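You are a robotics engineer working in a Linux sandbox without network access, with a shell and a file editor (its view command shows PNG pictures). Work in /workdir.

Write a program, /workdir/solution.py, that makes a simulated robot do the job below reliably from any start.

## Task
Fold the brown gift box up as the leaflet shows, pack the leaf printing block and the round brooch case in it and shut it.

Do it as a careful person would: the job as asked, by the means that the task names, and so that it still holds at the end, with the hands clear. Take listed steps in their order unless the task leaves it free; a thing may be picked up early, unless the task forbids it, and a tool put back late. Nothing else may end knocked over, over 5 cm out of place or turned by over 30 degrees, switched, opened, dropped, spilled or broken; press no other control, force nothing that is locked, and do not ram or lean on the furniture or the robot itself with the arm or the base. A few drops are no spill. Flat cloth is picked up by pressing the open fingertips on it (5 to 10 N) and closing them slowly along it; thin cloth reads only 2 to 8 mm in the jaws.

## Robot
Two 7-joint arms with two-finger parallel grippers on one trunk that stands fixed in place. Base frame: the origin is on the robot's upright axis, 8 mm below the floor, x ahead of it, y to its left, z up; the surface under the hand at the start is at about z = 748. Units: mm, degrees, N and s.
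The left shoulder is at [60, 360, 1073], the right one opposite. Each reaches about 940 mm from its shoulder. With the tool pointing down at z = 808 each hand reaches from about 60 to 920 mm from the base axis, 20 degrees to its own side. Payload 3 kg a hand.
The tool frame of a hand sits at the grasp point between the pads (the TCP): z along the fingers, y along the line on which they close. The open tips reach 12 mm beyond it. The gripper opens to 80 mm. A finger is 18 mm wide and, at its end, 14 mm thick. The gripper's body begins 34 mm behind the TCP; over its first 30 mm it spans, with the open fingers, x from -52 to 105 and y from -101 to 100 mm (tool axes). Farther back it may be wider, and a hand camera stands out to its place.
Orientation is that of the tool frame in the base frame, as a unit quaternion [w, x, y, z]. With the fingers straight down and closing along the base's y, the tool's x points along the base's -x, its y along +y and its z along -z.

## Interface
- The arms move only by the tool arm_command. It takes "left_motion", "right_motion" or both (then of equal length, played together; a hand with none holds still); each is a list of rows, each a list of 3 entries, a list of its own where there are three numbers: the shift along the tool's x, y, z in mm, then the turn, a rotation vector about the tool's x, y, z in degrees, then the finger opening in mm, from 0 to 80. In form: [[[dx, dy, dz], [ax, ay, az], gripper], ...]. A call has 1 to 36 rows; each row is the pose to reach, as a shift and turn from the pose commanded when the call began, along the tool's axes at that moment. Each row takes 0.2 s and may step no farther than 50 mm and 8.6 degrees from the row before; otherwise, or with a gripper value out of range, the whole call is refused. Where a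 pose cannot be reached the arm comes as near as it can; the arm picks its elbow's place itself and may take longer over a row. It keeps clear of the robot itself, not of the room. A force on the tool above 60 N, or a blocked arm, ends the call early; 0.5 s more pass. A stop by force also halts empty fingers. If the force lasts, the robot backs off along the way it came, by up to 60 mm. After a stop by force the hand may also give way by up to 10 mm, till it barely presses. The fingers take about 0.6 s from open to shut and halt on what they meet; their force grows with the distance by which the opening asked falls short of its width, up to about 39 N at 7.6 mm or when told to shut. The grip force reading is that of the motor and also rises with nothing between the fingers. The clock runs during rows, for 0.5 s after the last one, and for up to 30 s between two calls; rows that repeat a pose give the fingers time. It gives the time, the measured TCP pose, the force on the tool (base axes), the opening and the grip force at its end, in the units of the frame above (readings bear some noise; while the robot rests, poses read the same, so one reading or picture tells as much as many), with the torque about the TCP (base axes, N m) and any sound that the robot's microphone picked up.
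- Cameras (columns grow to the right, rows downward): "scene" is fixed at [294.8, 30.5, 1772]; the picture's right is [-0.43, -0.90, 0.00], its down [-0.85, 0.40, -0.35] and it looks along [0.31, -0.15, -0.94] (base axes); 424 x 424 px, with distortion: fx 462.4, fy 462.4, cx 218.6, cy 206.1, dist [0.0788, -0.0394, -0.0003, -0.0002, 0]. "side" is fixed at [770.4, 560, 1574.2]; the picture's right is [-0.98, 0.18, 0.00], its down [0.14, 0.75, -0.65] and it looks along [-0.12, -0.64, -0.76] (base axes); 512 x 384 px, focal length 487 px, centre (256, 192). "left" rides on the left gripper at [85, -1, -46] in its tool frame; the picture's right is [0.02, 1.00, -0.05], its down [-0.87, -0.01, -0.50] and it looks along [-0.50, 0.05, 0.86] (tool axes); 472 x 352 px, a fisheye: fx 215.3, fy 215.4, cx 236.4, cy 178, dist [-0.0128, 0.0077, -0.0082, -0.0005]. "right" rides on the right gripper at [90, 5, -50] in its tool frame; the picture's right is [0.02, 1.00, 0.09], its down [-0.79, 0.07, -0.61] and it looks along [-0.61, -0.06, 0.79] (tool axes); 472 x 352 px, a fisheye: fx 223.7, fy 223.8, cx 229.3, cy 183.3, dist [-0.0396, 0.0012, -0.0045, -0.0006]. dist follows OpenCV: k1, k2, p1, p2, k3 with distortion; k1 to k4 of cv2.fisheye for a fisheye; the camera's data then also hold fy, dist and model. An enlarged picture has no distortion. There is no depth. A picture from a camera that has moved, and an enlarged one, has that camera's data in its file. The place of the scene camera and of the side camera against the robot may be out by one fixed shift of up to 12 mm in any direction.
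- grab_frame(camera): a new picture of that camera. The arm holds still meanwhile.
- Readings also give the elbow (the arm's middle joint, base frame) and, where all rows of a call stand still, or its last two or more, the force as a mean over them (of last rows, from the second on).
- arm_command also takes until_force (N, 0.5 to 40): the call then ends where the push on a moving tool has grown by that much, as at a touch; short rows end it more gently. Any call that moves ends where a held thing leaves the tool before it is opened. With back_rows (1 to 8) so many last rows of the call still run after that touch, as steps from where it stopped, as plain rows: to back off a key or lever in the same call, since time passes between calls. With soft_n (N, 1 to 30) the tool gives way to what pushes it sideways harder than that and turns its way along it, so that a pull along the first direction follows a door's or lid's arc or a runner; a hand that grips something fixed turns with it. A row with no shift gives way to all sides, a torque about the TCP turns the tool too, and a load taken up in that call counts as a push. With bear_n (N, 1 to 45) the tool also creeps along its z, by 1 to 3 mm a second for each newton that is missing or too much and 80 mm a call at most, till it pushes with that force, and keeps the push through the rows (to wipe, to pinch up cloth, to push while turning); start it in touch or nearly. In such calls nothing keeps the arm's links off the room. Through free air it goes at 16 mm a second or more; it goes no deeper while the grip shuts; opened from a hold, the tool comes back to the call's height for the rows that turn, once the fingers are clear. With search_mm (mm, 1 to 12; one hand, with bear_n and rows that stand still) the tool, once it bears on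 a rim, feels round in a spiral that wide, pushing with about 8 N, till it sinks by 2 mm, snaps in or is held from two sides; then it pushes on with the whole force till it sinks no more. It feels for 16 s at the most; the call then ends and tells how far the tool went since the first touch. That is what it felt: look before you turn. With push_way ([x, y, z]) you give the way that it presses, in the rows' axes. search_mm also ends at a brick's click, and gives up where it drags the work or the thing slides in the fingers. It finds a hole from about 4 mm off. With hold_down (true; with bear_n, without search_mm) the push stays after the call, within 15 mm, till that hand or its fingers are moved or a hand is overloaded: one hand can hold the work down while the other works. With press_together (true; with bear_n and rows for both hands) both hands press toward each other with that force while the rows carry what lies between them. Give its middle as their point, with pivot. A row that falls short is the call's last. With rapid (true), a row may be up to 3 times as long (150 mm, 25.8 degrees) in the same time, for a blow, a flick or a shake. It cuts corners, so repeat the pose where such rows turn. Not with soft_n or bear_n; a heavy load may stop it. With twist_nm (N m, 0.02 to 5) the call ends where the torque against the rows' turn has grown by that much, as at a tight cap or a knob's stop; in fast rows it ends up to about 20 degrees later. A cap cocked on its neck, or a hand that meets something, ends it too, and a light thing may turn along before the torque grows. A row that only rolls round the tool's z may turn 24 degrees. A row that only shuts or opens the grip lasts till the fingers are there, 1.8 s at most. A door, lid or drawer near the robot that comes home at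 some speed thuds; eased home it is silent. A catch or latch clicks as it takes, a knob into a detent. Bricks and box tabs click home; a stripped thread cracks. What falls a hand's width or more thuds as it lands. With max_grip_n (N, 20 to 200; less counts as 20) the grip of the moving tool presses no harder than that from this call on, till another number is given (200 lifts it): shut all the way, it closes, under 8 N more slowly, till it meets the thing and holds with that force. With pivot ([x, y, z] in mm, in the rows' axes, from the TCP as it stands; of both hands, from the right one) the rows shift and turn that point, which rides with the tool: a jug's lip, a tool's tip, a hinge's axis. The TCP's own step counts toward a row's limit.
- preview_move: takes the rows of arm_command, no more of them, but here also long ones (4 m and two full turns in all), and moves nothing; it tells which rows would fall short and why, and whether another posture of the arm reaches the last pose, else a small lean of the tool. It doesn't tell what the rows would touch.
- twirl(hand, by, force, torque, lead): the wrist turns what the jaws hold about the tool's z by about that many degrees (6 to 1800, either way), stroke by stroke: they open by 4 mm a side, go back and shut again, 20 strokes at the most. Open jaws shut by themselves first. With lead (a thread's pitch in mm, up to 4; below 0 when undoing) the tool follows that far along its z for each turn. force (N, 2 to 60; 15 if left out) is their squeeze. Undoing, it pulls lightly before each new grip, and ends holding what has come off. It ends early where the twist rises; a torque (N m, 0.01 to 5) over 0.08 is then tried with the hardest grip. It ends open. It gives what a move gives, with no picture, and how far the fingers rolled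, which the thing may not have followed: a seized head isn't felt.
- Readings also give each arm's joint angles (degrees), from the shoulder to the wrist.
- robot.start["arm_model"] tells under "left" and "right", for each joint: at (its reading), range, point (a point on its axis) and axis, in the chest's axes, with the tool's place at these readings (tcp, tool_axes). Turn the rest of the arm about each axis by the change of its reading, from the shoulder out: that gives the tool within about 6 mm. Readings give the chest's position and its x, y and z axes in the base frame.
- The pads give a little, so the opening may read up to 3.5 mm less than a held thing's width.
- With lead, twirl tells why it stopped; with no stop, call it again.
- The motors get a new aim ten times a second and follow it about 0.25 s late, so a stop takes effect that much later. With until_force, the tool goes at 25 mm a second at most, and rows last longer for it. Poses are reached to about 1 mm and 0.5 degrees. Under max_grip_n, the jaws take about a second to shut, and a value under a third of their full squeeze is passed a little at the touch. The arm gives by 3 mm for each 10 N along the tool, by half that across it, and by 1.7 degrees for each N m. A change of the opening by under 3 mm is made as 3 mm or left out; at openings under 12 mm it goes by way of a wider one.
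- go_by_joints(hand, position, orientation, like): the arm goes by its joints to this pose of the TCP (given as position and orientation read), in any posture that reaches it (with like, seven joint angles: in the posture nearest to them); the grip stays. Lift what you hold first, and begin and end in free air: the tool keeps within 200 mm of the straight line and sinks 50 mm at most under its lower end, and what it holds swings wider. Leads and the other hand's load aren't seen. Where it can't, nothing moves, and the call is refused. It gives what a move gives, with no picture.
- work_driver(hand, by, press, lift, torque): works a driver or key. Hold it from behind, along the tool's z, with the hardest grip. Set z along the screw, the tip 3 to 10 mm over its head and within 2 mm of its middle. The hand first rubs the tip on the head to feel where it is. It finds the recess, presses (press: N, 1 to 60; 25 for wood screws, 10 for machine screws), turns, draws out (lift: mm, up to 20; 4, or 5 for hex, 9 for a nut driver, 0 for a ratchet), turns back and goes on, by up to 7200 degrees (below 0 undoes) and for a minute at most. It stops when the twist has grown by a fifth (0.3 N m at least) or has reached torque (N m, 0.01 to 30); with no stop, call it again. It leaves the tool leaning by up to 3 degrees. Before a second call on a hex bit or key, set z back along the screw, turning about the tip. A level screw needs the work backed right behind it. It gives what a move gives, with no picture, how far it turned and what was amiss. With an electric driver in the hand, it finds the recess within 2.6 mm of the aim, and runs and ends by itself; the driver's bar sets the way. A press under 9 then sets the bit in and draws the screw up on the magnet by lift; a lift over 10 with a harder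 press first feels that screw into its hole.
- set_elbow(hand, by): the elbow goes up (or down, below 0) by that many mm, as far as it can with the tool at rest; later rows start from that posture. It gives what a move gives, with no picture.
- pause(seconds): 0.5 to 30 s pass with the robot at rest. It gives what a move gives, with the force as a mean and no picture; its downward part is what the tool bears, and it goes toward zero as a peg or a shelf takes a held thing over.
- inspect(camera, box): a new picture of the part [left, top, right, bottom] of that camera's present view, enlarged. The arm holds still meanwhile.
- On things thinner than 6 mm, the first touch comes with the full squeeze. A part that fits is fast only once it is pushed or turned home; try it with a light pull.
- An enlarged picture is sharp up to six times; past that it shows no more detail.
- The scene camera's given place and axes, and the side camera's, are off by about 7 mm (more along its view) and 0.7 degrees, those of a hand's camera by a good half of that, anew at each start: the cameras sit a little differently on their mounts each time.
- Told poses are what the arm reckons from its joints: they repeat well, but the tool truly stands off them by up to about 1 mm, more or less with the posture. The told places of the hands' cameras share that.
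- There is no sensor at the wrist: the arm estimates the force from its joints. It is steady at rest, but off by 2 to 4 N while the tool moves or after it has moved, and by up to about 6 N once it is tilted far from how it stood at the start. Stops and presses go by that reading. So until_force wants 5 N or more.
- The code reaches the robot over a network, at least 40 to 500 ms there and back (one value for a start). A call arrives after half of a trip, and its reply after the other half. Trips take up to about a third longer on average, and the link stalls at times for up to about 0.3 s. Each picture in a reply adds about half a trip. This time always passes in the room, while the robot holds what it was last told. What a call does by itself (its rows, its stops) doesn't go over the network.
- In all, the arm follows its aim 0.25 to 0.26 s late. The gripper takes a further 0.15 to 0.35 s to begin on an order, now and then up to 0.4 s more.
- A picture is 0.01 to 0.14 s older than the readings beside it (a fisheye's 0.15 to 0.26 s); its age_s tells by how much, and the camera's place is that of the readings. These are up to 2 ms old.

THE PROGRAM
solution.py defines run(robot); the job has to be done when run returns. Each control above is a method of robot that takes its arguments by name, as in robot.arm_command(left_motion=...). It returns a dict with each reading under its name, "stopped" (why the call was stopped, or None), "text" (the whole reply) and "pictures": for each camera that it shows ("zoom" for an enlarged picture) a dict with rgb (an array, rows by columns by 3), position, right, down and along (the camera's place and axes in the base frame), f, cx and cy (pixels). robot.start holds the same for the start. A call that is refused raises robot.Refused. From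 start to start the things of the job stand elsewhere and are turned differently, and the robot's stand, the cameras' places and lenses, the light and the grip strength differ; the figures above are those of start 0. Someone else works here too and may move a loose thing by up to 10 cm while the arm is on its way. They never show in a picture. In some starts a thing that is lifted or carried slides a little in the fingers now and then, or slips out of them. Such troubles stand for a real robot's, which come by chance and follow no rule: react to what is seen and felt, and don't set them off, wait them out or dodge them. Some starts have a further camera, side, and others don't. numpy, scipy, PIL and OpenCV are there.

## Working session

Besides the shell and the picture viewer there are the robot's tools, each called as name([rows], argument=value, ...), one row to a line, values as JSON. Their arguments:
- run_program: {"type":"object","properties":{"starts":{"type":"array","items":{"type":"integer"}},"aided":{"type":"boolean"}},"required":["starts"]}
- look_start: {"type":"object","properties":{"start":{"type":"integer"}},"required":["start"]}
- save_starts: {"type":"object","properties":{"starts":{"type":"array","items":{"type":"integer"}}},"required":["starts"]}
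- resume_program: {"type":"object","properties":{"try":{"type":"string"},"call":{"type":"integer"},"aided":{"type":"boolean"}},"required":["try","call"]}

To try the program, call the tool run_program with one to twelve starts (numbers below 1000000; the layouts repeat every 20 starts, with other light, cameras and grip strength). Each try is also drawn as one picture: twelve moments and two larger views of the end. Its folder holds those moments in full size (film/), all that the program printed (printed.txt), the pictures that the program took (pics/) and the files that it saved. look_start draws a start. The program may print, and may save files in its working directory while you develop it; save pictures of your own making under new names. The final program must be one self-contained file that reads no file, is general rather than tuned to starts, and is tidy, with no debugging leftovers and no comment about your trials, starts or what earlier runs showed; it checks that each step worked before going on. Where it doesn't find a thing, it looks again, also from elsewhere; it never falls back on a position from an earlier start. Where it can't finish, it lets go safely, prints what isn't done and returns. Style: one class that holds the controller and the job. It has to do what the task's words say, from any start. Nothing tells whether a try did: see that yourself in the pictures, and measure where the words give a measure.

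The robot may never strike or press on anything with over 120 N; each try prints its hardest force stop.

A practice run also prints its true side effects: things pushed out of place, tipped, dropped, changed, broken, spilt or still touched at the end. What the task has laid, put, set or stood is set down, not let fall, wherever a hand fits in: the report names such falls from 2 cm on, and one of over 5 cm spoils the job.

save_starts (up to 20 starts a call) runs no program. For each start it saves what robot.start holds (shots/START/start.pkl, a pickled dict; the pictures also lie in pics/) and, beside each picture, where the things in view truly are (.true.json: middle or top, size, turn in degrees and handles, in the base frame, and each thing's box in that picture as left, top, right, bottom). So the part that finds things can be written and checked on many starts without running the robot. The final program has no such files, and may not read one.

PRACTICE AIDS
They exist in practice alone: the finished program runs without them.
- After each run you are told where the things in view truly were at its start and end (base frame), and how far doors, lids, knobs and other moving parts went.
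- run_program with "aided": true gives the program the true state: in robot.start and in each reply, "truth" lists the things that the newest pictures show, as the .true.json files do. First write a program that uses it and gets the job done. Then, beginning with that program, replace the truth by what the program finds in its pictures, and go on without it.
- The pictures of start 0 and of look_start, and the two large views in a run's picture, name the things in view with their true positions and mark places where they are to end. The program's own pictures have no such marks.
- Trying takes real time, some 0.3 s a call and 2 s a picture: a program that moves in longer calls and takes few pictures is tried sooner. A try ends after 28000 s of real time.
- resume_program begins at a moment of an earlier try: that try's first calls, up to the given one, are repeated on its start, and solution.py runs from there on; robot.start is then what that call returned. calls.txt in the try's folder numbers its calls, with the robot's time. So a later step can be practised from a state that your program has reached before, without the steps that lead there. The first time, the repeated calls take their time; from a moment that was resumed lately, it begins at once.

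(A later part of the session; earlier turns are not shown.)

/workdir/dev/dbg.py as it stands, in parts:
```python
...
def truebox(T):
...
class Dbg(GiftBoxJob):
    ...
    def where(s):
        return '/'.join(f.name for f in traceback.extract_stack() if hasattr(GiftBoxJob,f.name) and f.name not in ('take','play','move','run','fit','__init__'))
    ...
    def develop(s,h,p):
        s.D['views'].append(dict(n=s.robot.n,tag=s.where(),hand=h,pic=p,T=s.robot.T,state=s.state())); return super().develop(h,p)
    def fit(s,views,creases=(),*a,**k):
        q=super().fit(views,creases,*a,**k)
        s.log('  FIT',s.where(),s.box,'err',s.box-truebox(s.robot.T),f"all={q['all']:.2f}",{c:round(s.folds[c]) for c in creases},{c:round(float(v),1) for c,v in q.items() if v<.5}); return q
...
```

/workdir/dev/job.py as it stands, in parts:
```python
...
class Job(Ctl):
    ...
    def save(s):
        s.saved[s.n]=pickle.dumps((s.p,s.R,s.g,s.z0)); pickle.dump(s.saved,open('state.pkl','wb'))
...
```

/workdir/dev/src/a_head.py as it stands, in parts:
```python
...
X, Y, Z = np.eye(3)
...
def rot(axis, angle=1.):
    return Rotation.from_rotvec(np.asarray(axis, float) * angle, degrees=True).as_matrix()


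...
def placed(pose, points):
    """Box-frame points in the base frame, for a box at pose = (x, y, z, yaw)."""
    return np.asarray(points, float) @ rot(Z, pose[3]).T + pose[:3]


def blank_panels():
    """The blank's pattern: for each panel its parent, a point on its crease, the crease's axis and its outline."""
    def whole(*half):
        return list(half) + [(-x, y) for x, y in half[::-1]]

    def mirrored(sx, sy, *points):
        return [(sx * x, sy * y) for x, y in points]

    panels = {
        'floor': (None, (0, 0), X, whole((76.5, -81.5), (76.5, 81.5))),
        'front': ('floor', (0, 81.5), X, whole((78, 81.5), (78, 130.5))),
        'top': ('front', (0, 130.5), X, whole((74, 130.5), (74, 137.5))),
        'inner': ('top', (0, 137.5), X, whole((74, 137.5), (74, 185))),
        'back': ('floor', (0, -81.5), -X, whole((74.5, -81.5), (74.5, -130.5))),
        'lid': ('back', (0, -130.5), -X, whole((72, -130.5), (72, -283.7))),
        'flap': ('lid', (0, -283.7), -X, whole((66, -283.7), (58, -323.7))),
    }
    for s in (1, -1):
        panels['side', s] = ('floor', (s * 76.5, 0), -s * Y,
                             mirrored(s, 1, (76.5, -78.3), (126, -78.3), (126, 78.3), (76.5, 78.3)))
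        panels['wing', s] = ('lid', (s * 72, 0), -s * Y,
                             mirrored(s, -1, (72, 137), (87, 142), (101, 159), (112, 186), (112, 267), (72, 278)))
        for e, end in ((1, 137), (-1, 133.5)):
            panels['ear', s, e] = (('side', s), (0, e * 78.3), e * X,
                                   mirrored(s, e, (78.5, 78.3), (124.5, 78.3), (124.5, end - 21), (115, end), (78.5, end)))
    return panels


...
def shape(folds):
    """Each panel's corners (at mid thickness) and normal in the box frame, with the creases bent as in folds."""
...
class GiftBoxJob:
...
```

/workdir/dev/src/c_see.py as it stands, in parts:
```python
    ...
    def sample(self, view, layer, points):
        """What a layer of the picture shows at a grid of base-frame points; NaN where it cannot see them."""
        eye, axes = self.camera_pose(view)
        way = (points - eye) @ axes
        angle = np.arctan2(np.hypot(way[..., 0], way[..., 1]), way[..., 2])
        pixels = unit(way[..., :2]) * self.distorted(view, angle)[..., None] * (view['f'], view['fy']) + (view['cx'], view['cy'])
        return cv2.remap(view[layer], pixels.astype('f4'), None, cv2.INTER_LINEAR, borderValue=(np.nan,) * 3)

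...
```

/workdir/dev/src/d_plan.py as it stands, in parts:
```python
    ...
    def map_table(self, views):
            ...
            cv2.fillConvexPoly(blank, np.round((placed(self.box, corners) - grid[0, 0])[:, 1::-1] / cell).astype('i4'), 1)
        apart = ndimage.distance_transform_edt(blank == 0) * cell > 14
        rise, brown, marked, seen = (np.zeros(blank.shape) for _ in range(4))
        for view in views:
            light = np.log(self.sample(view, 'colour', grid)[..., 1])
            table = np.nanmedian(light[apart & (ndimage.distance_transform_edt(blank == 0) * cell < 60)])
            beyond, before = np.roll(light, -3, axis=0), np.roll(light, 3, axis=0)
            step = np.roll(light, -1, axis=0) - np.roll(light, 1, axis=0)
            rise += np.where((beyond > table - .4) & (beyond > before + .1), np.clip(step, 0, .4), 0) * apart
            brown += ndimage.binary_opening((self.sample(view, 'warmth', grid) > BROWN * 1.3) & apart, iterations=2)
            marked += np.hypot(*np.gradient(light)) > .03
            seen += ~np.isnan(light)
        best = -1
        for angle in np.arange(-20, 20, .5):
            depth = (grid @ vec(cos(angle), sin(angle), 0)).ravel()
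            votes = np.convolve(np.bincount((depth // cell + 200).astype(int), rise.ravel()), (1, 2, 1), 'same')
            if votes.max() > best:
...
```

run_program(starts=[26,33,35], aided=true)

```text
start 26: the program ran to its end; ended at 10 s after 10 calls; force stops 0; side effects: none; picture: runs/032_start26/film.png
truly, at the start (base frame, mm): brown gift box middle [711.0, -271.0, 732.0], turned 140.0 degrees; leaf printing block middle [716.0, 124.0, 750.0], turned 177.0 degrees; brown gift box inside top [710.0, -272.0, 733.0], turned 140.0 degrees; round brooch case middle [665.0, 235.0, 751.0], turned -112.0 degrees; goods board middle [694.0, 171.0, 736.0], turned -145.0 degrees; brown gift box right back ear middle [565.0, -287.0, 732.0], turned to 0.0 degrees (shut 90.0, open 0.0); brown gift box right lid wing middle [506.0, -373.0, 732.0], turned to 0.0 degrees (shut 90.0, open 0.0); brown gift box back wall middle [642.0, -352.0, 732.0], turned to -0.0 degrees (shut 90.0, open 0.0); brown gift box lid middle [577.0, -429.0, 732.0], turned to 0.0 degrees (shut 90.0, open 0.0); brown gift box left lid wing middle [645.0, -490.0, 732.0], turned to 0.0 degrees (shut 90.0, open 0.0); brown gift box right side middle [633.0, -206.0, 732.0], turned to -0.0 degrees (shut 90.0, open 0.0); brown gift box lid flap middle [515.0, -503.0, 732.0], turned to 0.0 degrees (shut 90.0, open 0.0); brown gift box left back ear middle [720.0, -417.0, 732.0], turned to 0.0 degrees (shut 90.0, open 0.0); brown gift box left side middle [788.0, -336.0, 732.0], turned to -0.0 degrees (shut 90.0, open 0.0); brown gift box right front ear middle [703.0, -124.0, 732.0], turned to -0.0 degrees (shut 90.0, open 0.0); brown gift box front wall middle [779.0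, -190.0, 732.0], turned to -0.0 degrees (shut 90.0, open 0.0)
truly, at the end (base frame, mm): brown gift box middle [711.0, -271.0, 732.0], turned 140.0 degrees; leaf printing block middle [716.0, 124.0, 750.0], turned 177.0 degrees; brown gift box inside top [710.0, -272.0, 733.0], turned 140.0 degrees; round brooch case middle [665.0, 235.0, 751.0], turned -112.0 degrees; goods board middle [694.0, 171.0, 736.0], turned -145.0 degrees; brown gift box front wall middle [779.0, -190.0, 732.0], turned to -0.0 degrees (shut 90.0, open 0.0); brown gift box left side middle [788.0, -336.0, 732.0], turned to -0.0 degrees (shut 90.0, open 0.0); brown gift box right side middle [633.0, -206.0, 732.0], turned to -0.0 degrees (shut 90.0, open 0.0); brown gift box back wall middle [642.0, -352.0, 732.0], turned to -0.0 degrees (shut 90.0, open 0.0); brown gift box wall top middle [797.0, -168.0, 732.0], turned to -0.0 degrees (shut 90.0, open 0.0); brown gift box left front ear middle [857.0, -254.0, 732.0], turned to -0.0 degrees (shut 90.0, open 0.0); brown gift box right front ear middle [703.0, -124.0, 732.0], turned to -0.0 degrees (shut 90.0, open 0.0)
truly, parts that move: brown gift box right back ear turns from 90 (shut) to 0 (open) degrees: 0 at the start, 0 to 0 on the way, 0 at the end; brown gift box right lid wing turns from 90 (shut) to 0 (open) degrees: 0 at the start, 0 to 0 on the way, 0 at the end; brown gift box back wall turns from 90 (shut) to 0 (open) degrees: -0 at the start, -0 to -0 on the way, -0 at the end; brown gift box lid turns from 90 (shut) to 0 (open) degrees: 0 at the start, 0 to 0 on the way, 0 at the end; brown gift box left lid wing turns from 90 (shut) to 0 (open) degrees: 0 at the start, 0 to 0 on the way, 0 at the end; brown gift box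 right side turns from 90 (shut) to 0 (open) degrees: -0 at the start, -0 to -0 on the way, -0 at the end; brown gift box lid flap turns from 90 (shut) to 0 (open) degrees: 0 at the start, 0 to 0 on the way, 0 at the end; brown gift box left back ear turns from 90 (shut) to 0 (open) degrees: 0 at the start, 0 to 0 on the way, 0 at the end
EXC 10 AttributeError("'Dbg' object has no attribute 'edge'")

start 33: the program ran to its end; ended at 22 s after 14 calls; force stops 1, the hardest at 60 N; side effects: gift box back is still touched; picture: runs/032_start33/film.png
truly, at the start (base frame, mm): brown gift box middle [371.0, -324.0, 733.0], turned -179.0 degrees; leaf printing block middle [357.0, 49.0, 752.0], turned 138.0 degrees; brown gift box inside top [371.0, -326.0, 734.0], turned -179.0 degrees; round brooch case middle [401.0, 109.0, 752.0], turned 23.0 degrees; goods board middle [370.0, 67.0, 737.0], turned 163.0 degrees; brown gift box left back ear middle [474.0, -428.0, 733.0], turned to 0.0 degrees (shut 90.0, open 0.0); brown gift box back wall middle [374.0, -430.0, 733.0], turned to -0.0 degrees (shut 90.0, open 0.0); brown gift box left lid wing middle [467.0, -533.0, 733.0], turned to 0.0 degrees (shut 90.0, open 0.0); brown gift box lid middle [376.0, -531.0, 733.0], turned to 0.0 degrees (shut 90.0, open 0.0); brown gift box left side middle [472.0, -322.0, 733.0], turned to -0.0 degrees (shut 90.0, open 0.0); brown gift box right back ear middle [273.0, -432.0, 733.0], turned to 0.0 degrees (shut 90.0, open 0.0); brown gift box right lid wing middle [285.0, -536.0, 733.0], turned to 0.0 degrees (shut 90.0, open 0.0); brown gift box lid flap middle [378.0, -628.0, 733.0], turned to 0.0 degrees (shut 90.0, open 0.0); brown gift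 box inner wall middle [368.0, -162.0, 733.0], turned to 0.0 degrees (shut 90.0, open 0.0); brown gift box right side middle [270.0, -326.0, 733.0], turned to -0.0 degrees (shut 90.0, open 0.0); brown gift box left front ear middle [470.0, -215.0, 733.0], turned to -0.0 degrees (shut 90.0, open 0.0)
truly, at the end (base frame, mm): brown gift box middle [374.0, -314.0, 733.0], turned -178.0 degrees; leaf printing block middle [357.0, 49.0, 752.0], turned 138.0 degrees; brown gift box inside top [374.0, -316.0, 734.0], turned -178.0 degrees; round brooch case middle [401.0, 109.0, 752.0], turned 23.0 degrees; brown gift box back wall middle [377.0, -421.0, 733.0], turned to -0.0 degrees (shut 90.0, open 0.0); brown gift box left back ear middle [478.0, -417.0, 733.0], turned to 0.1 degrees (shut 90.0, open 0.0); brown gift box lid middle [381.0, -522.0, 733.0], turned to 0.0 degrees (shut 90.0, open 0.0); brown gift box right back ear middle [276.0, -423.0, 733.0], turned to 0.1 degrees (shut 90.0, open 0.0); brown gift box left lid wing middle [472.0, -522.0, 733.0], turned to 0.0 degrees (shut 90.0, open 0.0); brown gift box right lid wing middle [290.0, -528.0, 733.0], turned to 0.1 degrees (shut 90.0, open 0.0); brown gift box left side middle [475.0, -311.0, 733.0], turned to 0.0 degrees (shut 90.0, open 0.0); brown gift box right side middle [273.0, -318.0, 733.0], turned to 0.1 degrees (shut 90.0, open 0.0); brown gift box lid flap middle [384.0, -618.0, 733.0], turned to -0.0 degrees (shut 90.0, open 0.0); brown gift box front wall middle [370.0, -208.0, 733.0], turned to -0.0 degrees (shut 90.0, open 0.0); brown gift box left front ear middle [471.0, -204.0, 733.0], turned to 0.0 degrees (shut 90.0, open 0.0); brown gift box right front ear middle [269.0, -210.0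, 733.0], turned to 0.0 degrees (shut 90.0, open 0.0)
truly, parts that move: brown gift box left back ear turns from 90 (shut) to 0 (open) degrees: 0 at the start, 0 to 0.1 on the way, 0.1 at the end; brown gift box back wall turns from 90 (shut) to 0 (open) degrees: -0 at the start, -0 to -0 on the way, -0 at the end; brown gift box left lid wing turns from 90 (shut) to 0 (open) degrees: 0 at the start, 0 to 0 on the way, 0 at the end; brown gift box lid turns from 90 (shut) to 0 (open) degrees: 0 at the start, 0 to 0.1 on the way, 0 at the end; brown gift box left side turns from 90 (shut) to 0 (open) degrees: -0 at the start, -0 to -0 on the way, 0 at the end; brown gift box right back ear turns from 90 (shut) to 0 (open) degrees: 0 at the start, 0 to 0.1 on the way, 0.1 at the end; brown gift box right lid wing turns from 90 (shut) to 0 (open) degrees: 0 at the start, 0 to 0.1 on the way, 0.1 at the end; brown gift box lid flap turns from 90 (shut) to 0 (open) degrees: 0 at the start, 0 to 0 on the way, -0 at the end
EXC 14 RuntimeError('stopped in row 4 (right hand): the force on the tool passed its limit at 60 N (the readings are from after the stop); the commanded pose is now the measured one')

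start 35: the program ran to its end; ended at 76 s after 40 calls; force stops 0; side effects: none; picture: runs/032_start35/film.png
truly, at the start (base frame, mm): brown gift box middle [494.0, 13.0, 746.0], turned -134.0 degrees; leaf printing block middle [563.0, 298.0, 766.0], turned 80.0 degrees; brown gift box inside top [495.0, 12.0, 748.0], turned -134.0 degrees; round brooch case middle [595.0, 192.0, 765.0], turned -64.0 degrees; brown gift box back wall middle [570.0, -62.0, 746.0], turned to -0.0 degrees (shut 90.0, open 0.0); brown gift box right back ear middle [499.0, -133.0, 746.0], turned to 0.0 degrees (shut 90.0, open 0.0); brown gift box lid middle [642.0, -132.0, 746.0], turned to 0.0 degrees (shut 90.0, open 0.0); brown gift box right lid wing middle [580.0, -199.0, 746.0], turned to 0.0 degrees (shut 90.0, open 0.0); brown gift box right side middle [423.0, -59.0, 746.0], turned to -0.0 degrees (shut 90.0, open 0.0); brown gift box left back ear middle [640.0, 11.0, 746.0], turned to 0.0 degrees (shut 90.0, open 0.0); brown gift box left lid wing middle [708.0, -70.0, 746.0], turned to 0.0 degrees (shut 90.0, open 0.0); brown gift box left side middle [565.0, 85.0, 746.0], turned to -0.0 degrees (shut 90.0, open 0.0); goods board middle [572.0, 255.0, 751.0], turned 30.0 degrees; brown gift box lid flap middle [711.0, -200.0, 746.0], turned to 0.0 degrees (shut 90.0, open 0.0); brown gift box front wall middle [418.0, 87.0, 746.0], turned to -0.0 degrees (shut 90.0, open 0.0); brown gift box right front ear middle [346.0, 16.0, 746.0], turned to -0.0 degrees (shut 90.0, open 0.0)
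truly, at the end (base frame, mm): brown gift box middle [501.0, -156.0, 746.0], turned -177.0 degrees; leaf printing block middle [563.0, 298.0, 766.0], turned 80.0 degrees; brown gift box inside top [501.0, -157.0, 748.0], turned -177.0 degrees; round brooch case middle [595.0, 192.0, 765.0], turned -64.0 degrees; brown gift box lid flap middle [515.0, -459.0, 746.0], turned to -0.0 degrees (shut 90.0, open 0.0); brown gift box lid middle [511.0, -363.0, 746.0], turned to 0.0 degrees (shut 90.0, open 0.0); brown gift box right lid wing middle [420.0, -370.0, 746.0], turned to 0.1 degrees (shut 90.0, open 0.0); brown gift box left lid wing middle [602.0, -362.0, 746.0], turned to 0.0 degrees (shut 90.0, open 0.0); brown gift box left side middle [602.0, -151.0, 746.0], turned to 0.0 degrees (shut 90.0, open 0.0); brown gift box left back ear middle [607.0, -257.0, 746.0], turned to 0.0 degrees (shut 90.0, open 0.0); brown gift box back wall middle [506.0, -262.0, 746.0], turned to -0.0 degrees (shut 90.0, open 0.0); brown gift box right back ear middle [405.0, -266.0, 746.0], turned to 0.0 degrees (shut 90.0, open 0.0); brown gift box left front ear middle [598.0, -44.0, 746.0], turned to -0.0 degrees (shut 90.0, open 0.0); brown gift box front wall middle [497.0, -50.0, 746.0], turned to 0.0 degrees (shut 90.0, open 0.0); brown gift box right side middle [400.0, -160.0, 746.0], turned to 0.0 degrees (shut 90.0, open 0.0); brown gift box wall top middle [495.0, -22.0, 746.0], turned to -0.0 degrees (shut 90.0, open 0.0)
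truly, parts that move: brown gift box back wall turns from 90 (shut) to 0 (open) degrees: -0 at the start, -0 to -0 on the way, -0 at the end; brown gift box right back ear turns from 90 (shut) to 0 (open) degrees: 0 at the start, 0 to 0 on the way, 0 at the end; brown gift box lid turns from 90 (shut) to 0 (open) degrees: 0 at the start, 0 to 0 on the way, 0 at the end; brown gift box right lid wing turns from 90 (shut) to 0 (open) degrees: 0 at the start, 0 to 0.1 on the way, 0.1 at the end; brown gift box right side turns from 90 (shut) to 0 (open) degrees: -0 at the start, -0 to -0 on the way, 0 at the end; brown gift box left back ear turns from 90 (shut) to 0 (open) degrees: 0 at the start, 0 to 0 on the way, 0 at the end; brown gift box left lid wing turns from 90 (shut) to 0 (open) degrees: 0 at the start, 0 to 0 on the way, 0 at the end; brown gift box left side turns from 90 (shut) to 0 (open) degrees: -0 at the start, -0 to -0 on the way, 0 at the end
[ 501.  -155.6  744.4    2.5] [-0.4 -0.  -0.6 -0.1]
```

```bash
cd /workdir; cut -c1-230 runs/032_*/log.txt | grep -v '^  *File\|^    '; ls runs/032_start35
```

```text
1 2s survey/travel_both l[481.5 200.4 404. ] F[ 1.  3. -0.] w79.9 r[ 480.7 -265.4  405.1] F[-2.  0. -2.] w79.9  err[-711.  271.   10.   40.]
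6 8s survey/travel_both l[721.6 200.4 403.5] F[-0.  2. -1.] w79.9 r[ 721.3 -265.3  405.3] F[-2. -2. -1.] w79.9  
10 10s   FIT survey [ 714.7 -275.9  726.7  -40.2] err [ 4.1 -4.9 -3.3 -0.1] all=0.88 {} {'lid': 0.4} err[ 4.1 -4.9 -3.3 -0.1]
10 10s Traceback (most recent call last):
AttributeError: 'Dbg' object has no attribute 'edge'
 
1 2s survey/travel_both l[472.  205.4 403.9] F[-0.  0.  0.] w79.9 r[ 476.2 -255.8  405.7] F[-1.  1. -1.] w79.9  err[-371.4  324.1    9.    -1.3]
6 8s survey/travel_both l[713.  205.3 403.8] F[ 1. -0. -1.] w79.9 r[ 716.2 -255.9  405.9] F[ 0.  3. -0.] w79.9  
10 11s   FIT survey [ 371.  -322.8  723.9    1.4] err [ 0.   1.2 -7.1  0.4] all=0.98 {} {} err[ 0.   1.2 -7.1  0.4]
11 17s slide_blank/travel r[  -0.1 -105.9   29.8] F[-2.  1. -1.] w79.9  
12 19s slide_blank r[  -0.4 -105.9    9.9] F[0. 0. 0.] w79.9  
13 21s slide_blank r[  -0.3 -105.9    2.7] F[-7.  0. 24.] w79.9  err[-0.1  1.4 -0.2  0.1]
14 22s slide_blank r[-624.1 -331.     3.3] F[ 1. -1.  1.] w79.9 stops so far: 1, the hardest at 60 N | stopped in row 4 (right hand): the force on the tool passed its limit at 60 N (the readings are from after the  err[470.1 428.4
14 22s Traceback (most recent call last):
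RuntimeError: stopped in row 4 (right hand): the force on the tool passed its limit at 60 N (the readings are from after the stop); the commanded pose is now the measured one
 
1 2s survey/travel_both l[478.1 197.2 404.7] F[ 0. -0.  1.] w80.1 r[ 476.  -261.5  403.9] F[1. 1. 0.] w80.1  err[-493.8  -12.8   -5.   -45.4]
6 8s survey/travel_both l[718.8 197.5 404.8] F[2. 2. 1.] w80.1 r[ 716.2 -261.2  403.8] F[ 0. -2. -1.] w80.1  
10 11s   FIT survey [491.6   9.2 743.   45.6] err [-2.4 -3.7 -2.   0.2] all=0.92 {} {('ear', -1, 1): 0.2} err[-2.4 -3.7 -2.   0.2]
11 18s slide_blank/travel r[   0.6 -106.    30.1] F[ 1. -0.  0.] w80.1  
12 20s slide_blank r[   0.7 -105.6    4.6] F[2. 0. 0.] w80.1  
13 22s slide_blank r[   1.6 -106.2    2.8] F[ 2.  2. 15.] w80.1  err[-3.8 -4.  -0.4 -0. ]
14 29s slide_blank r[  -0.5 -106.7    3.4] F[2. 1. 0.] w80.1  err[-5.4 -0.4 -0.6  0.5]
15 33s slide_blank/locate/travel r[ 68.3 -61.9 217.1] F[ 3.  1. -0.] w80.1  
17 34s   FIT slide_blank/locate [ 499.6 -158.5  744.4    2.6] err [-1.8 -2.9 -0.6  0. ] all=0.90 {} {} err[-1.8 -2.9 -0.6  0. ]
18 36s calibrate_cameras/travel r[ 68.4 -61.7 217. ] F[1. 1. 1.] w80.1  
21 42s calibrate_cameras/travel r[   0.5 -111.3  127.4] F[-1.  1. -1.] w80.1  
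24 47s calibrate_cameras/travel r[-69.2 -59.6 217.4] F[ 1.  0. -1.] w80.1  
27 52s calibrate_cameras/park/travel r[  -1.1 -330.2  149.5] F[2. 1. 1.] w80.1  
28 55s calibrate_cameras/travel l[ 71.2  17.  218.5] F[1. 1. 1.] w80.1  
31 60s calibrate_cameras/travel l[ -2.6 -31.7 128.4] F[1. 1. 1.] w80.1  
34 66s calibrate_cameras/travel l[-72.3  22.5 218.4] F[ 2. -1. -0.] w80.1  
36 67s   FIT calibrate_cameras [ 501.  -155.6  744.4    2.5] err [-0.4 -0.  -0.6 -0.1] all=0.88 {} {} err[-0.4 -0.  -0.6 -0.1]
37 74s travel l[ 69.9 -41.  248.4] F[0. 2. 1.] w80.1  
38 75s wait l[ 69.9 -41.1 248.5] F[0. 1. 1.] w80.1  
calls.txt
data.pkl
film
film.png
log.txt
pics
printed.txt
solution.py
```

```bash
cd /workdir && cat > dev/off.py <<'E'
import pickle,glob,time,warnings,sys,numpy as np,cv2
exec(''.join(open(f).read() for f in sorted(glob.glob('/workdir/dev/src/*.py'))))
exec(open('/workdir/dev/dbg.py').read())
np.set_printoptions(precision=2,suppress=True,linewidth=200)
class FakeRobot:
    def __init__(s,start): s.start=start
def load(d):
    D=pickle.load(open(d+'/data.pkl','rb')); return D,GiftBoxJob(FakeRobot(D['start']))
def restore(j,st): j.__dict__.update(pickle.loads(st))
def runs(*pats): return [d for p in pats for d in sorted(glob.glob(f'/workdir/runs/{p}*')) if glob.glob(d+'/data.pkl')]
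def tile(ims,n,name='/workdir/v/m.png'):
    ims=list(ims)+[ims[0]*0]*(-len(ims)%n); cv2.imwrite(name,np.vstack([np.hstack(ims[i:i+n]) for i in range(0,len(ims),n)]))
E
cat > dev/t3.py <<'E'
exec(open('/workdir/dev/off.py').read())
D,j=load('runs/032_start35'); restore(j,D['states'][max(D['states'])]); print(j.mount_error)
ims=[]
v=D['views'][-1]['pic']; 
for z in D['zoom']:
    print({k:(x if k!='rgb' else x.shape) for k,x in z.items()})
# true camera axes at that time: same as the calibration view with roll 0
ref=[w['pic'] for w in D['views'] if w['hand']=='left' and 'calib' in w['tag']][0]
M=np.array([ref['right'],ref['down'],ref['along']]).T; e=j.mount_error['left']; C=M@rot(e[3:])@M.T
S=3; x,y=np.meshgrid(np.arange(-140,140,1/S),np.arange(-340,200,1/S),indexing='ij'); P=placed(j.box,np.dstack([x,y,x*0+3]))
for z in D['zoom']:
    d=(P-z['position']-M@e[:3])@(C@np.array([z['right'],z['down'],z['along']]).T)
    ims.append(cv2.remap(z['rgb'],(z['cx']+z['f']*d[...,0]/d[...,2]).astype('f4'),(z['cy']+z['f']*d[...,1]/d[...,2]).astype('f4'),cv2.INTER_CUBIC))
im=np.where((y<-60)[...,None],ims[0],ims[1])[:,:,::-1].copy()
np.save('v/ortho.npy',im)
for c,_ in shape({}).values(): cv2.polylines(im,[np.round((c[:,1::-1]+(340,140))*S*16).astype('i4')],True,(255,0,0),1,cv2.LINE_AA,4)
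cv2.imwrite('v/m.png',im)
E
python3 dev/t3.py
```

```text
{'left': array([ 2.4 ,  0.85, -2.5 ,  0.09, -0.01,  0.27]), 'right': array([ 1.15,  1.82,  3.97, -0.38,  0.02,  0.05])}
{'position': array([ 500.9, -193.7, 1074. ]), 'right': array([0.01, 1.  , 0.08]), 'down': array([ 0.95, -0.03,  0.31]), 'along': array([ 0.31,  0.07, -0.95]), 'f': 303.7, 'cx': 418.5, 'cy': 384.2, 'age_s': 0.163, 'rgb': (472, 472, 3)}
{'position': array([ 500.9, -193.7, 1074. ]), 'right': array([0.01, 1.  , 0.08]), 'down': array([ 0.95, -0.03,  0.31]), 'along': array([ 0.31,  0.07, -0.95]), 'f': 298.9, 'cx': 48.4, 'cy': 384.1, 'age_s': 0.173, 'rgb': (472, 472, 3)}
```

View /workdir/v/m.png

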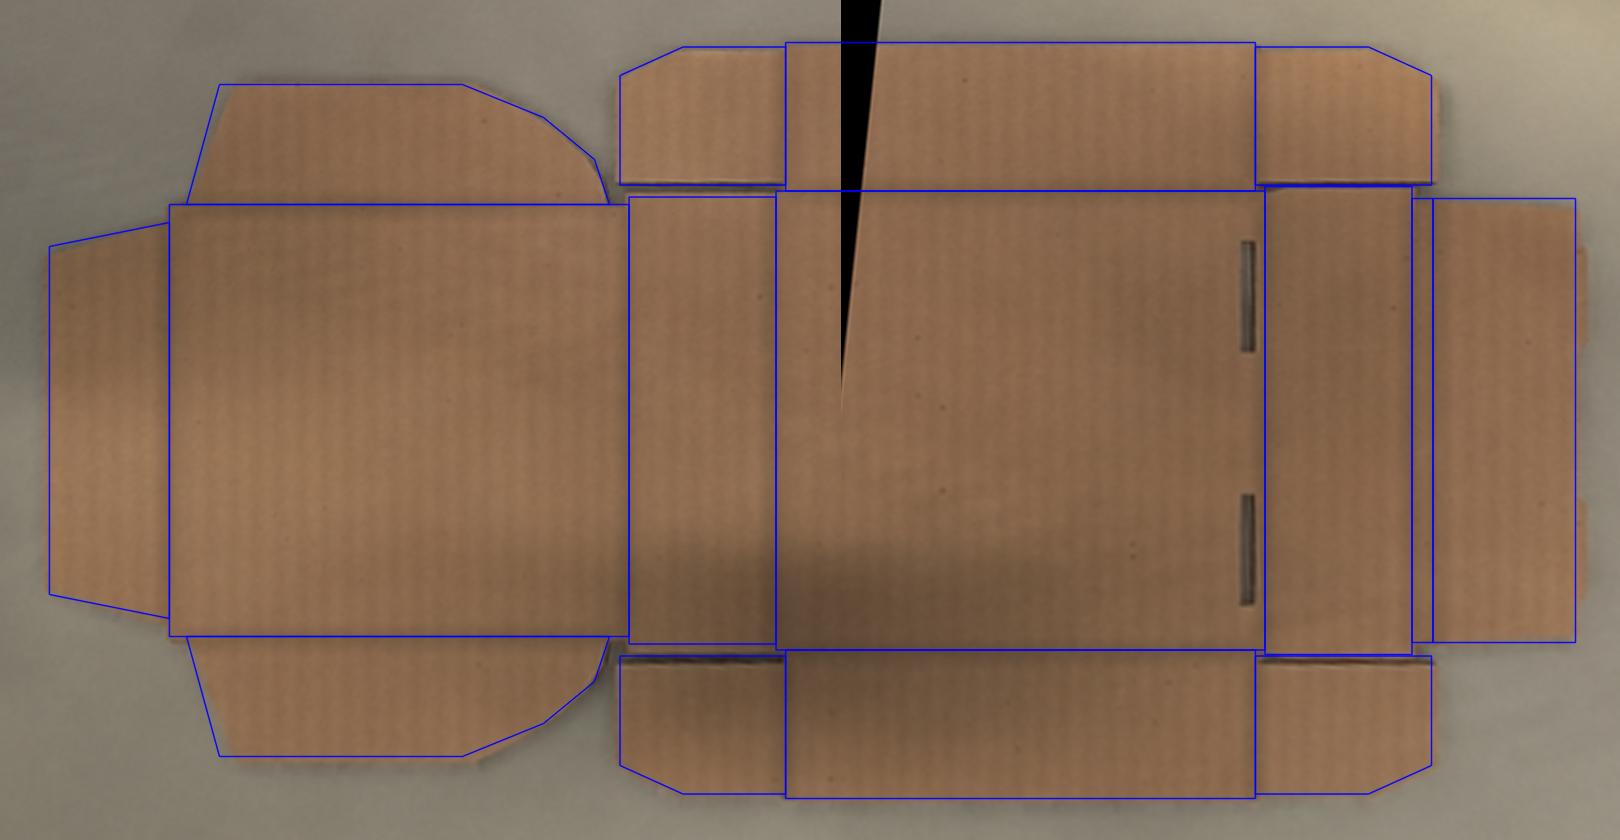

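```bash
cd /workdir && cat > dev/t4.py <<'E'
import numpy as np,cv2
from scipy import ndimage
im=np.load('v/ortho.npy').astype('f4'); S=3
w=(im[...,2]-im[...,0]*1.17)/(im[...,2]+im[...,0]*1.17+10); w=cv2.GaussianBlur(w,(0,0),1.2); L=im.mean(2)
X=lambda x:int(round((x+140)*S)); Y=lambda y:int(round((y+340)*S))
th=(np.median(w[X(-50):X(50),Y(-250):Y(-150)])+np.median(w[:X(-120),:Y(-200)]))/2
p=L[X(-20):X(20)].mean(0); p=p-ndimage.gaussian_filter1d(p,15); p=ndimage.gaussian_filter1d(p,2)
print('crease y',[(y,round((p[Y(y-4):Y(y+4)].argmin()+Y(y-4))/S-340,1)) for y in (-283.7,-130.5,-81.5,81.5,130.5,137.5)])
for y0,y1,xs in ((-40,60,(-76.5,76.5)),(-260,-160,(-72,72))):
    p=L[:,Y(y0):Y(y1)].mean(1); p=p-ndimage.gaussian_filter1d(p,15); p=ndimage.gaussian_filter1d(p,2)
    print('crease x',[round((p[X(x-4):X(x+4)].argmin()+X(x-4))/S-140,1) for x in xs])
for y in (-320,-305,-288,-281,-255,-220,-186,-180,-170,-160,-150,-143,-130,-122,-114,-100,-70,0,60,100,116,126,136,145,165,183):
    k=np.where(w[:,Y(y)]>th)[0]; print('y',y,'mid %.1f half %.1f'%((k[0]+k[-1])/2/S-140,(k[-1]-k[0]+1)/2/S),end=' | ')
print()
for x in (0,15,40,65,69,80,90,100,108):
    o=[]
    for s in (1,-1):
        m=w[X(s*x)]>th; o.append([round(float(k+.5)/S-340,1) for k in np.where(m[1:]!=m[:-1])[0] if abs(k/S-340+55)>12])
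    print('x',x,o)
E
python3 dev/t4.py
```

```text
crease y [(-283.7, np.float64(-284.3)), (-130.5, np.float64(-131.3)), (-81.5, np.float64(-82.3)), (81.5, np.float64(81.7)), (130.5, np.float64(130.3)), (137.5, np.float64(137.7))]
crease x [np.float64(-76.3), np.float64(77.7)]
crease x [np.float64(-71.7), np.float64(72.7)]
y -320 mid 0.8 half 57.0 | y -305 mid 1.0 half 61.5 | y -288 mid 0.8 half 66.3 | y -281 mid 1.0 half 73.2 | y -255 mid 0.8 half 113.3 | y -220 mid 0.8 half 113.3 | y -186 mid 0.8 half 113.3 | y -180 mid 1.0 half 112.2 | y -170 mid 0.8 half 107.0 | y -160 mid 1.0 half 101.2 | y -150 mid 1.0 half 94.2 | y -143 mid 1.2 half 87.3 | y -130 mid 0.7 half 116.5 | y -122 mid 0.7 half 120.5 | y -114 mid 0.8 half 124.0 | y -100 mid 0.8 half 124.0 | y -70 mid 0.7 half 125.8 | y 0 mid 0.8 half 126.0 | y 60 mid 0.7 half 126.2 | y 100 mid 0.5 half 124.3 | y 116 mid 0.5 half 124.3 | y 126 mid 0.3 half 120.8 | y 136 mid 0.7 half 115.8 | y 145 mid 0.8 half 73.7 | y 165 mid 0.7 half 72.5 | y 183 mid 0.7 half 71.5 | 
x 0 [[-324.8, 186.2], [-324.8, 186.2]]
x 15 [[-324.8, 185.8], [-324.8, 185.8]]
x 40 [[-324.8, 74.2, 76.8, 188.5], [-325.2, 74.2, 76.8, 188.8]]
x 65 [[-295.8, 185.5], [-289.5, 186.2]]
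x 69 [[-284.8, 185.5], [-284.5, 185.8]]
x 80 [[-274.8, -137.5, -132.5, 133.8], [-274.5, -138.8, -134.8, 139.2]]
x 90 [[-271.2, -144.8, -134.8, 139.2], [-270.5, -146.8, -134.8, 139.8]]
x 100 [[-267.2, -156.5, -135.2, 138.8], [-266.8, -159.5, -135.2, 139.8]]
x 108 [[-263.8, -170.2, -134.8, 138.8], [-263.5, -173.8, -135.2, 139.8]]
```

```bash
cd /workdir && python3 - <<'E'
p='/workdir/dev/src/a_head.py'; s=open(p).read()
a=s.index("    panels = {\n"); b=s.index("    return panels\n")
s=s[:a]+'''    panels = {
        'floor': (None, (0, 0), X, whole((76.5, -81.5), (76.5, 81.5))),
        'front': ('floor', (0, 81.5), X, whole((78, 81.5), (78, 130.5))),
        'top': ('front', (0, 130.5), X, whole((74, 130.5), (74, 137.5))),
        'inner': ('top', (0, 137.5), X, whole((74, 137.5), (71.3, 186))),
        'back': ('floor', (0, -81.5), -X, whole((75.5, -81.5), (75.5, -130.5))),
        'lid': ('back', (0, -130.5), -X, whole((73, -130.5), (73, -283.7))),
        'flap': ('lid', (0, -283.7), -X, whole((67.5, -283.7), (55.8, -324.2))),
    }
    for s in (1, -1):
        panels['tab', s] = ('inner', (0, 186), X, mirrored(s, 1, (24, 186), (59, 186), (58, 188.8), (25, 188.8)))
        panels['side', s] = ('floor', (s * 76.5, 0), -s * Y,
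                             mirrored(s, 1, (76.5, -78.3), (126, -78.3), (126, 78.3), (76.5, 78.3)))
        panels['wing', s] = ('lid', (s * 72, 0), -s * Y, mirrored(
            s, -1, (113.2, 181.5), (113.2, 261.2), (72, 277.4), (72, 134.5), (85, 140.3), (97, 152.7)))
        for e, end in ((1, 139.5), (-1, 134.4)):
            panels['ear', s, e] = (('side', s), (0, e * 78.3), e * X, mirrored(
                s, e, (79, 78.3), (124.2, 78.3), (124.2, end - 21), (114.3, end), (79, end)))
'''+s[b:]
open(p,'w').write(s)
p='/workdir/dev/src/d_plan.py'; s=open(p).read()
s=s.replace("rise += np.where((beyond > table - .4) & (beyond > before + .1), np.clip(step, 0, .4), 0) * apart","rise += np.where(apart & (beyond > table - .4) & (beyond > before + .1) & (step > 0), np.minimum(step, .4), 0)")
open(p,'w').write(s)
E
cat > dev/t5.py <<'E'
exec(open('/workdir/dev/off.py').read())
D,j=load('runs/032_start35'); W=[w for w in D['views'] if 'calib' in w['tag']]; restore(j,W[-1]['state'])
vs=[j.develop(w['hand'],w['pic']) for w in W]
print(j.fit(vs,reaches=(10,4,4),calibrate=True)['all'],j.box-truebox(W[-1]['T']),j.mount_error); b=j.box.copy()
for v in vs: j.box=b.copy(); q=j.fit([v]); print(round(q['all'],2),j.box-b)
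j.box=b.copy();print(j.fit(vs,reaches=(10,4,4),calibrate=True,height_known=False)['all'],j.box-truebox(W[-1]['T']))
ims=[]
for s in (20,21,22,25):
    D=pickle.load(open(f'runs/031_start{s}/data.pkl','rb')); j=GiftBoxJob(FakeRobot(D['start']))
    j.develop('left',D['views'][0][2]); _,_,p,_,T=D['views'][3]; v=j.develop('left',p); c=T['goods board']['centre']
    x,y=np.meshgrid(np.arange(-120,120,.8),np.arange(-120,120,.8),indexing='ij'); G=np.dstack([x+c[0],y+c[1],x*0+c[2]+23])
    col=np.nan_to_num(j.sample(v,'colour',G),nan=1); R,Gr,B=col.transpose(2,0,1); g=(2*Gr-R-B)/(R+Gr+B); w=(R-B)/(R+B+10)
    ims.append(np.vstack([col[:,:,::-1].clip(0,255),np.dstack([g*1000+50]*3).clip(0,255),np.dstack([w*400+100]*3).clip(0,255)]).astype('u1'))
tile(ims,4)
E
python3 dev/t5.py
```

```text
0.9965889710062535 [-0.24 -1.39 -0.6  -0.1 ] {'left': array([ 2.85,  0.65, -2.83,  0.04, -0.07,  0.29]), 'right': array([ 1.35,  1.09,  3.8 , -0.5 , -0.03,  0.11])}
1.0 [ 0.02 -0.5  -0.01 -0.01]
1.0 [ 0.01  0.02  0.03 -0.02]
1.0 [ 0.01 -0.46 -0.02  0.01]
0.99 [-0.05  0.22 -0.02  0.03]
0.99 [ 0.09  0.47  0.01 -0.04]
0.99 [-0.11  0.69  0.    0.01]
0.9965889710062535 [-0.24 -1.39 -0.39 -0.1 ]
```

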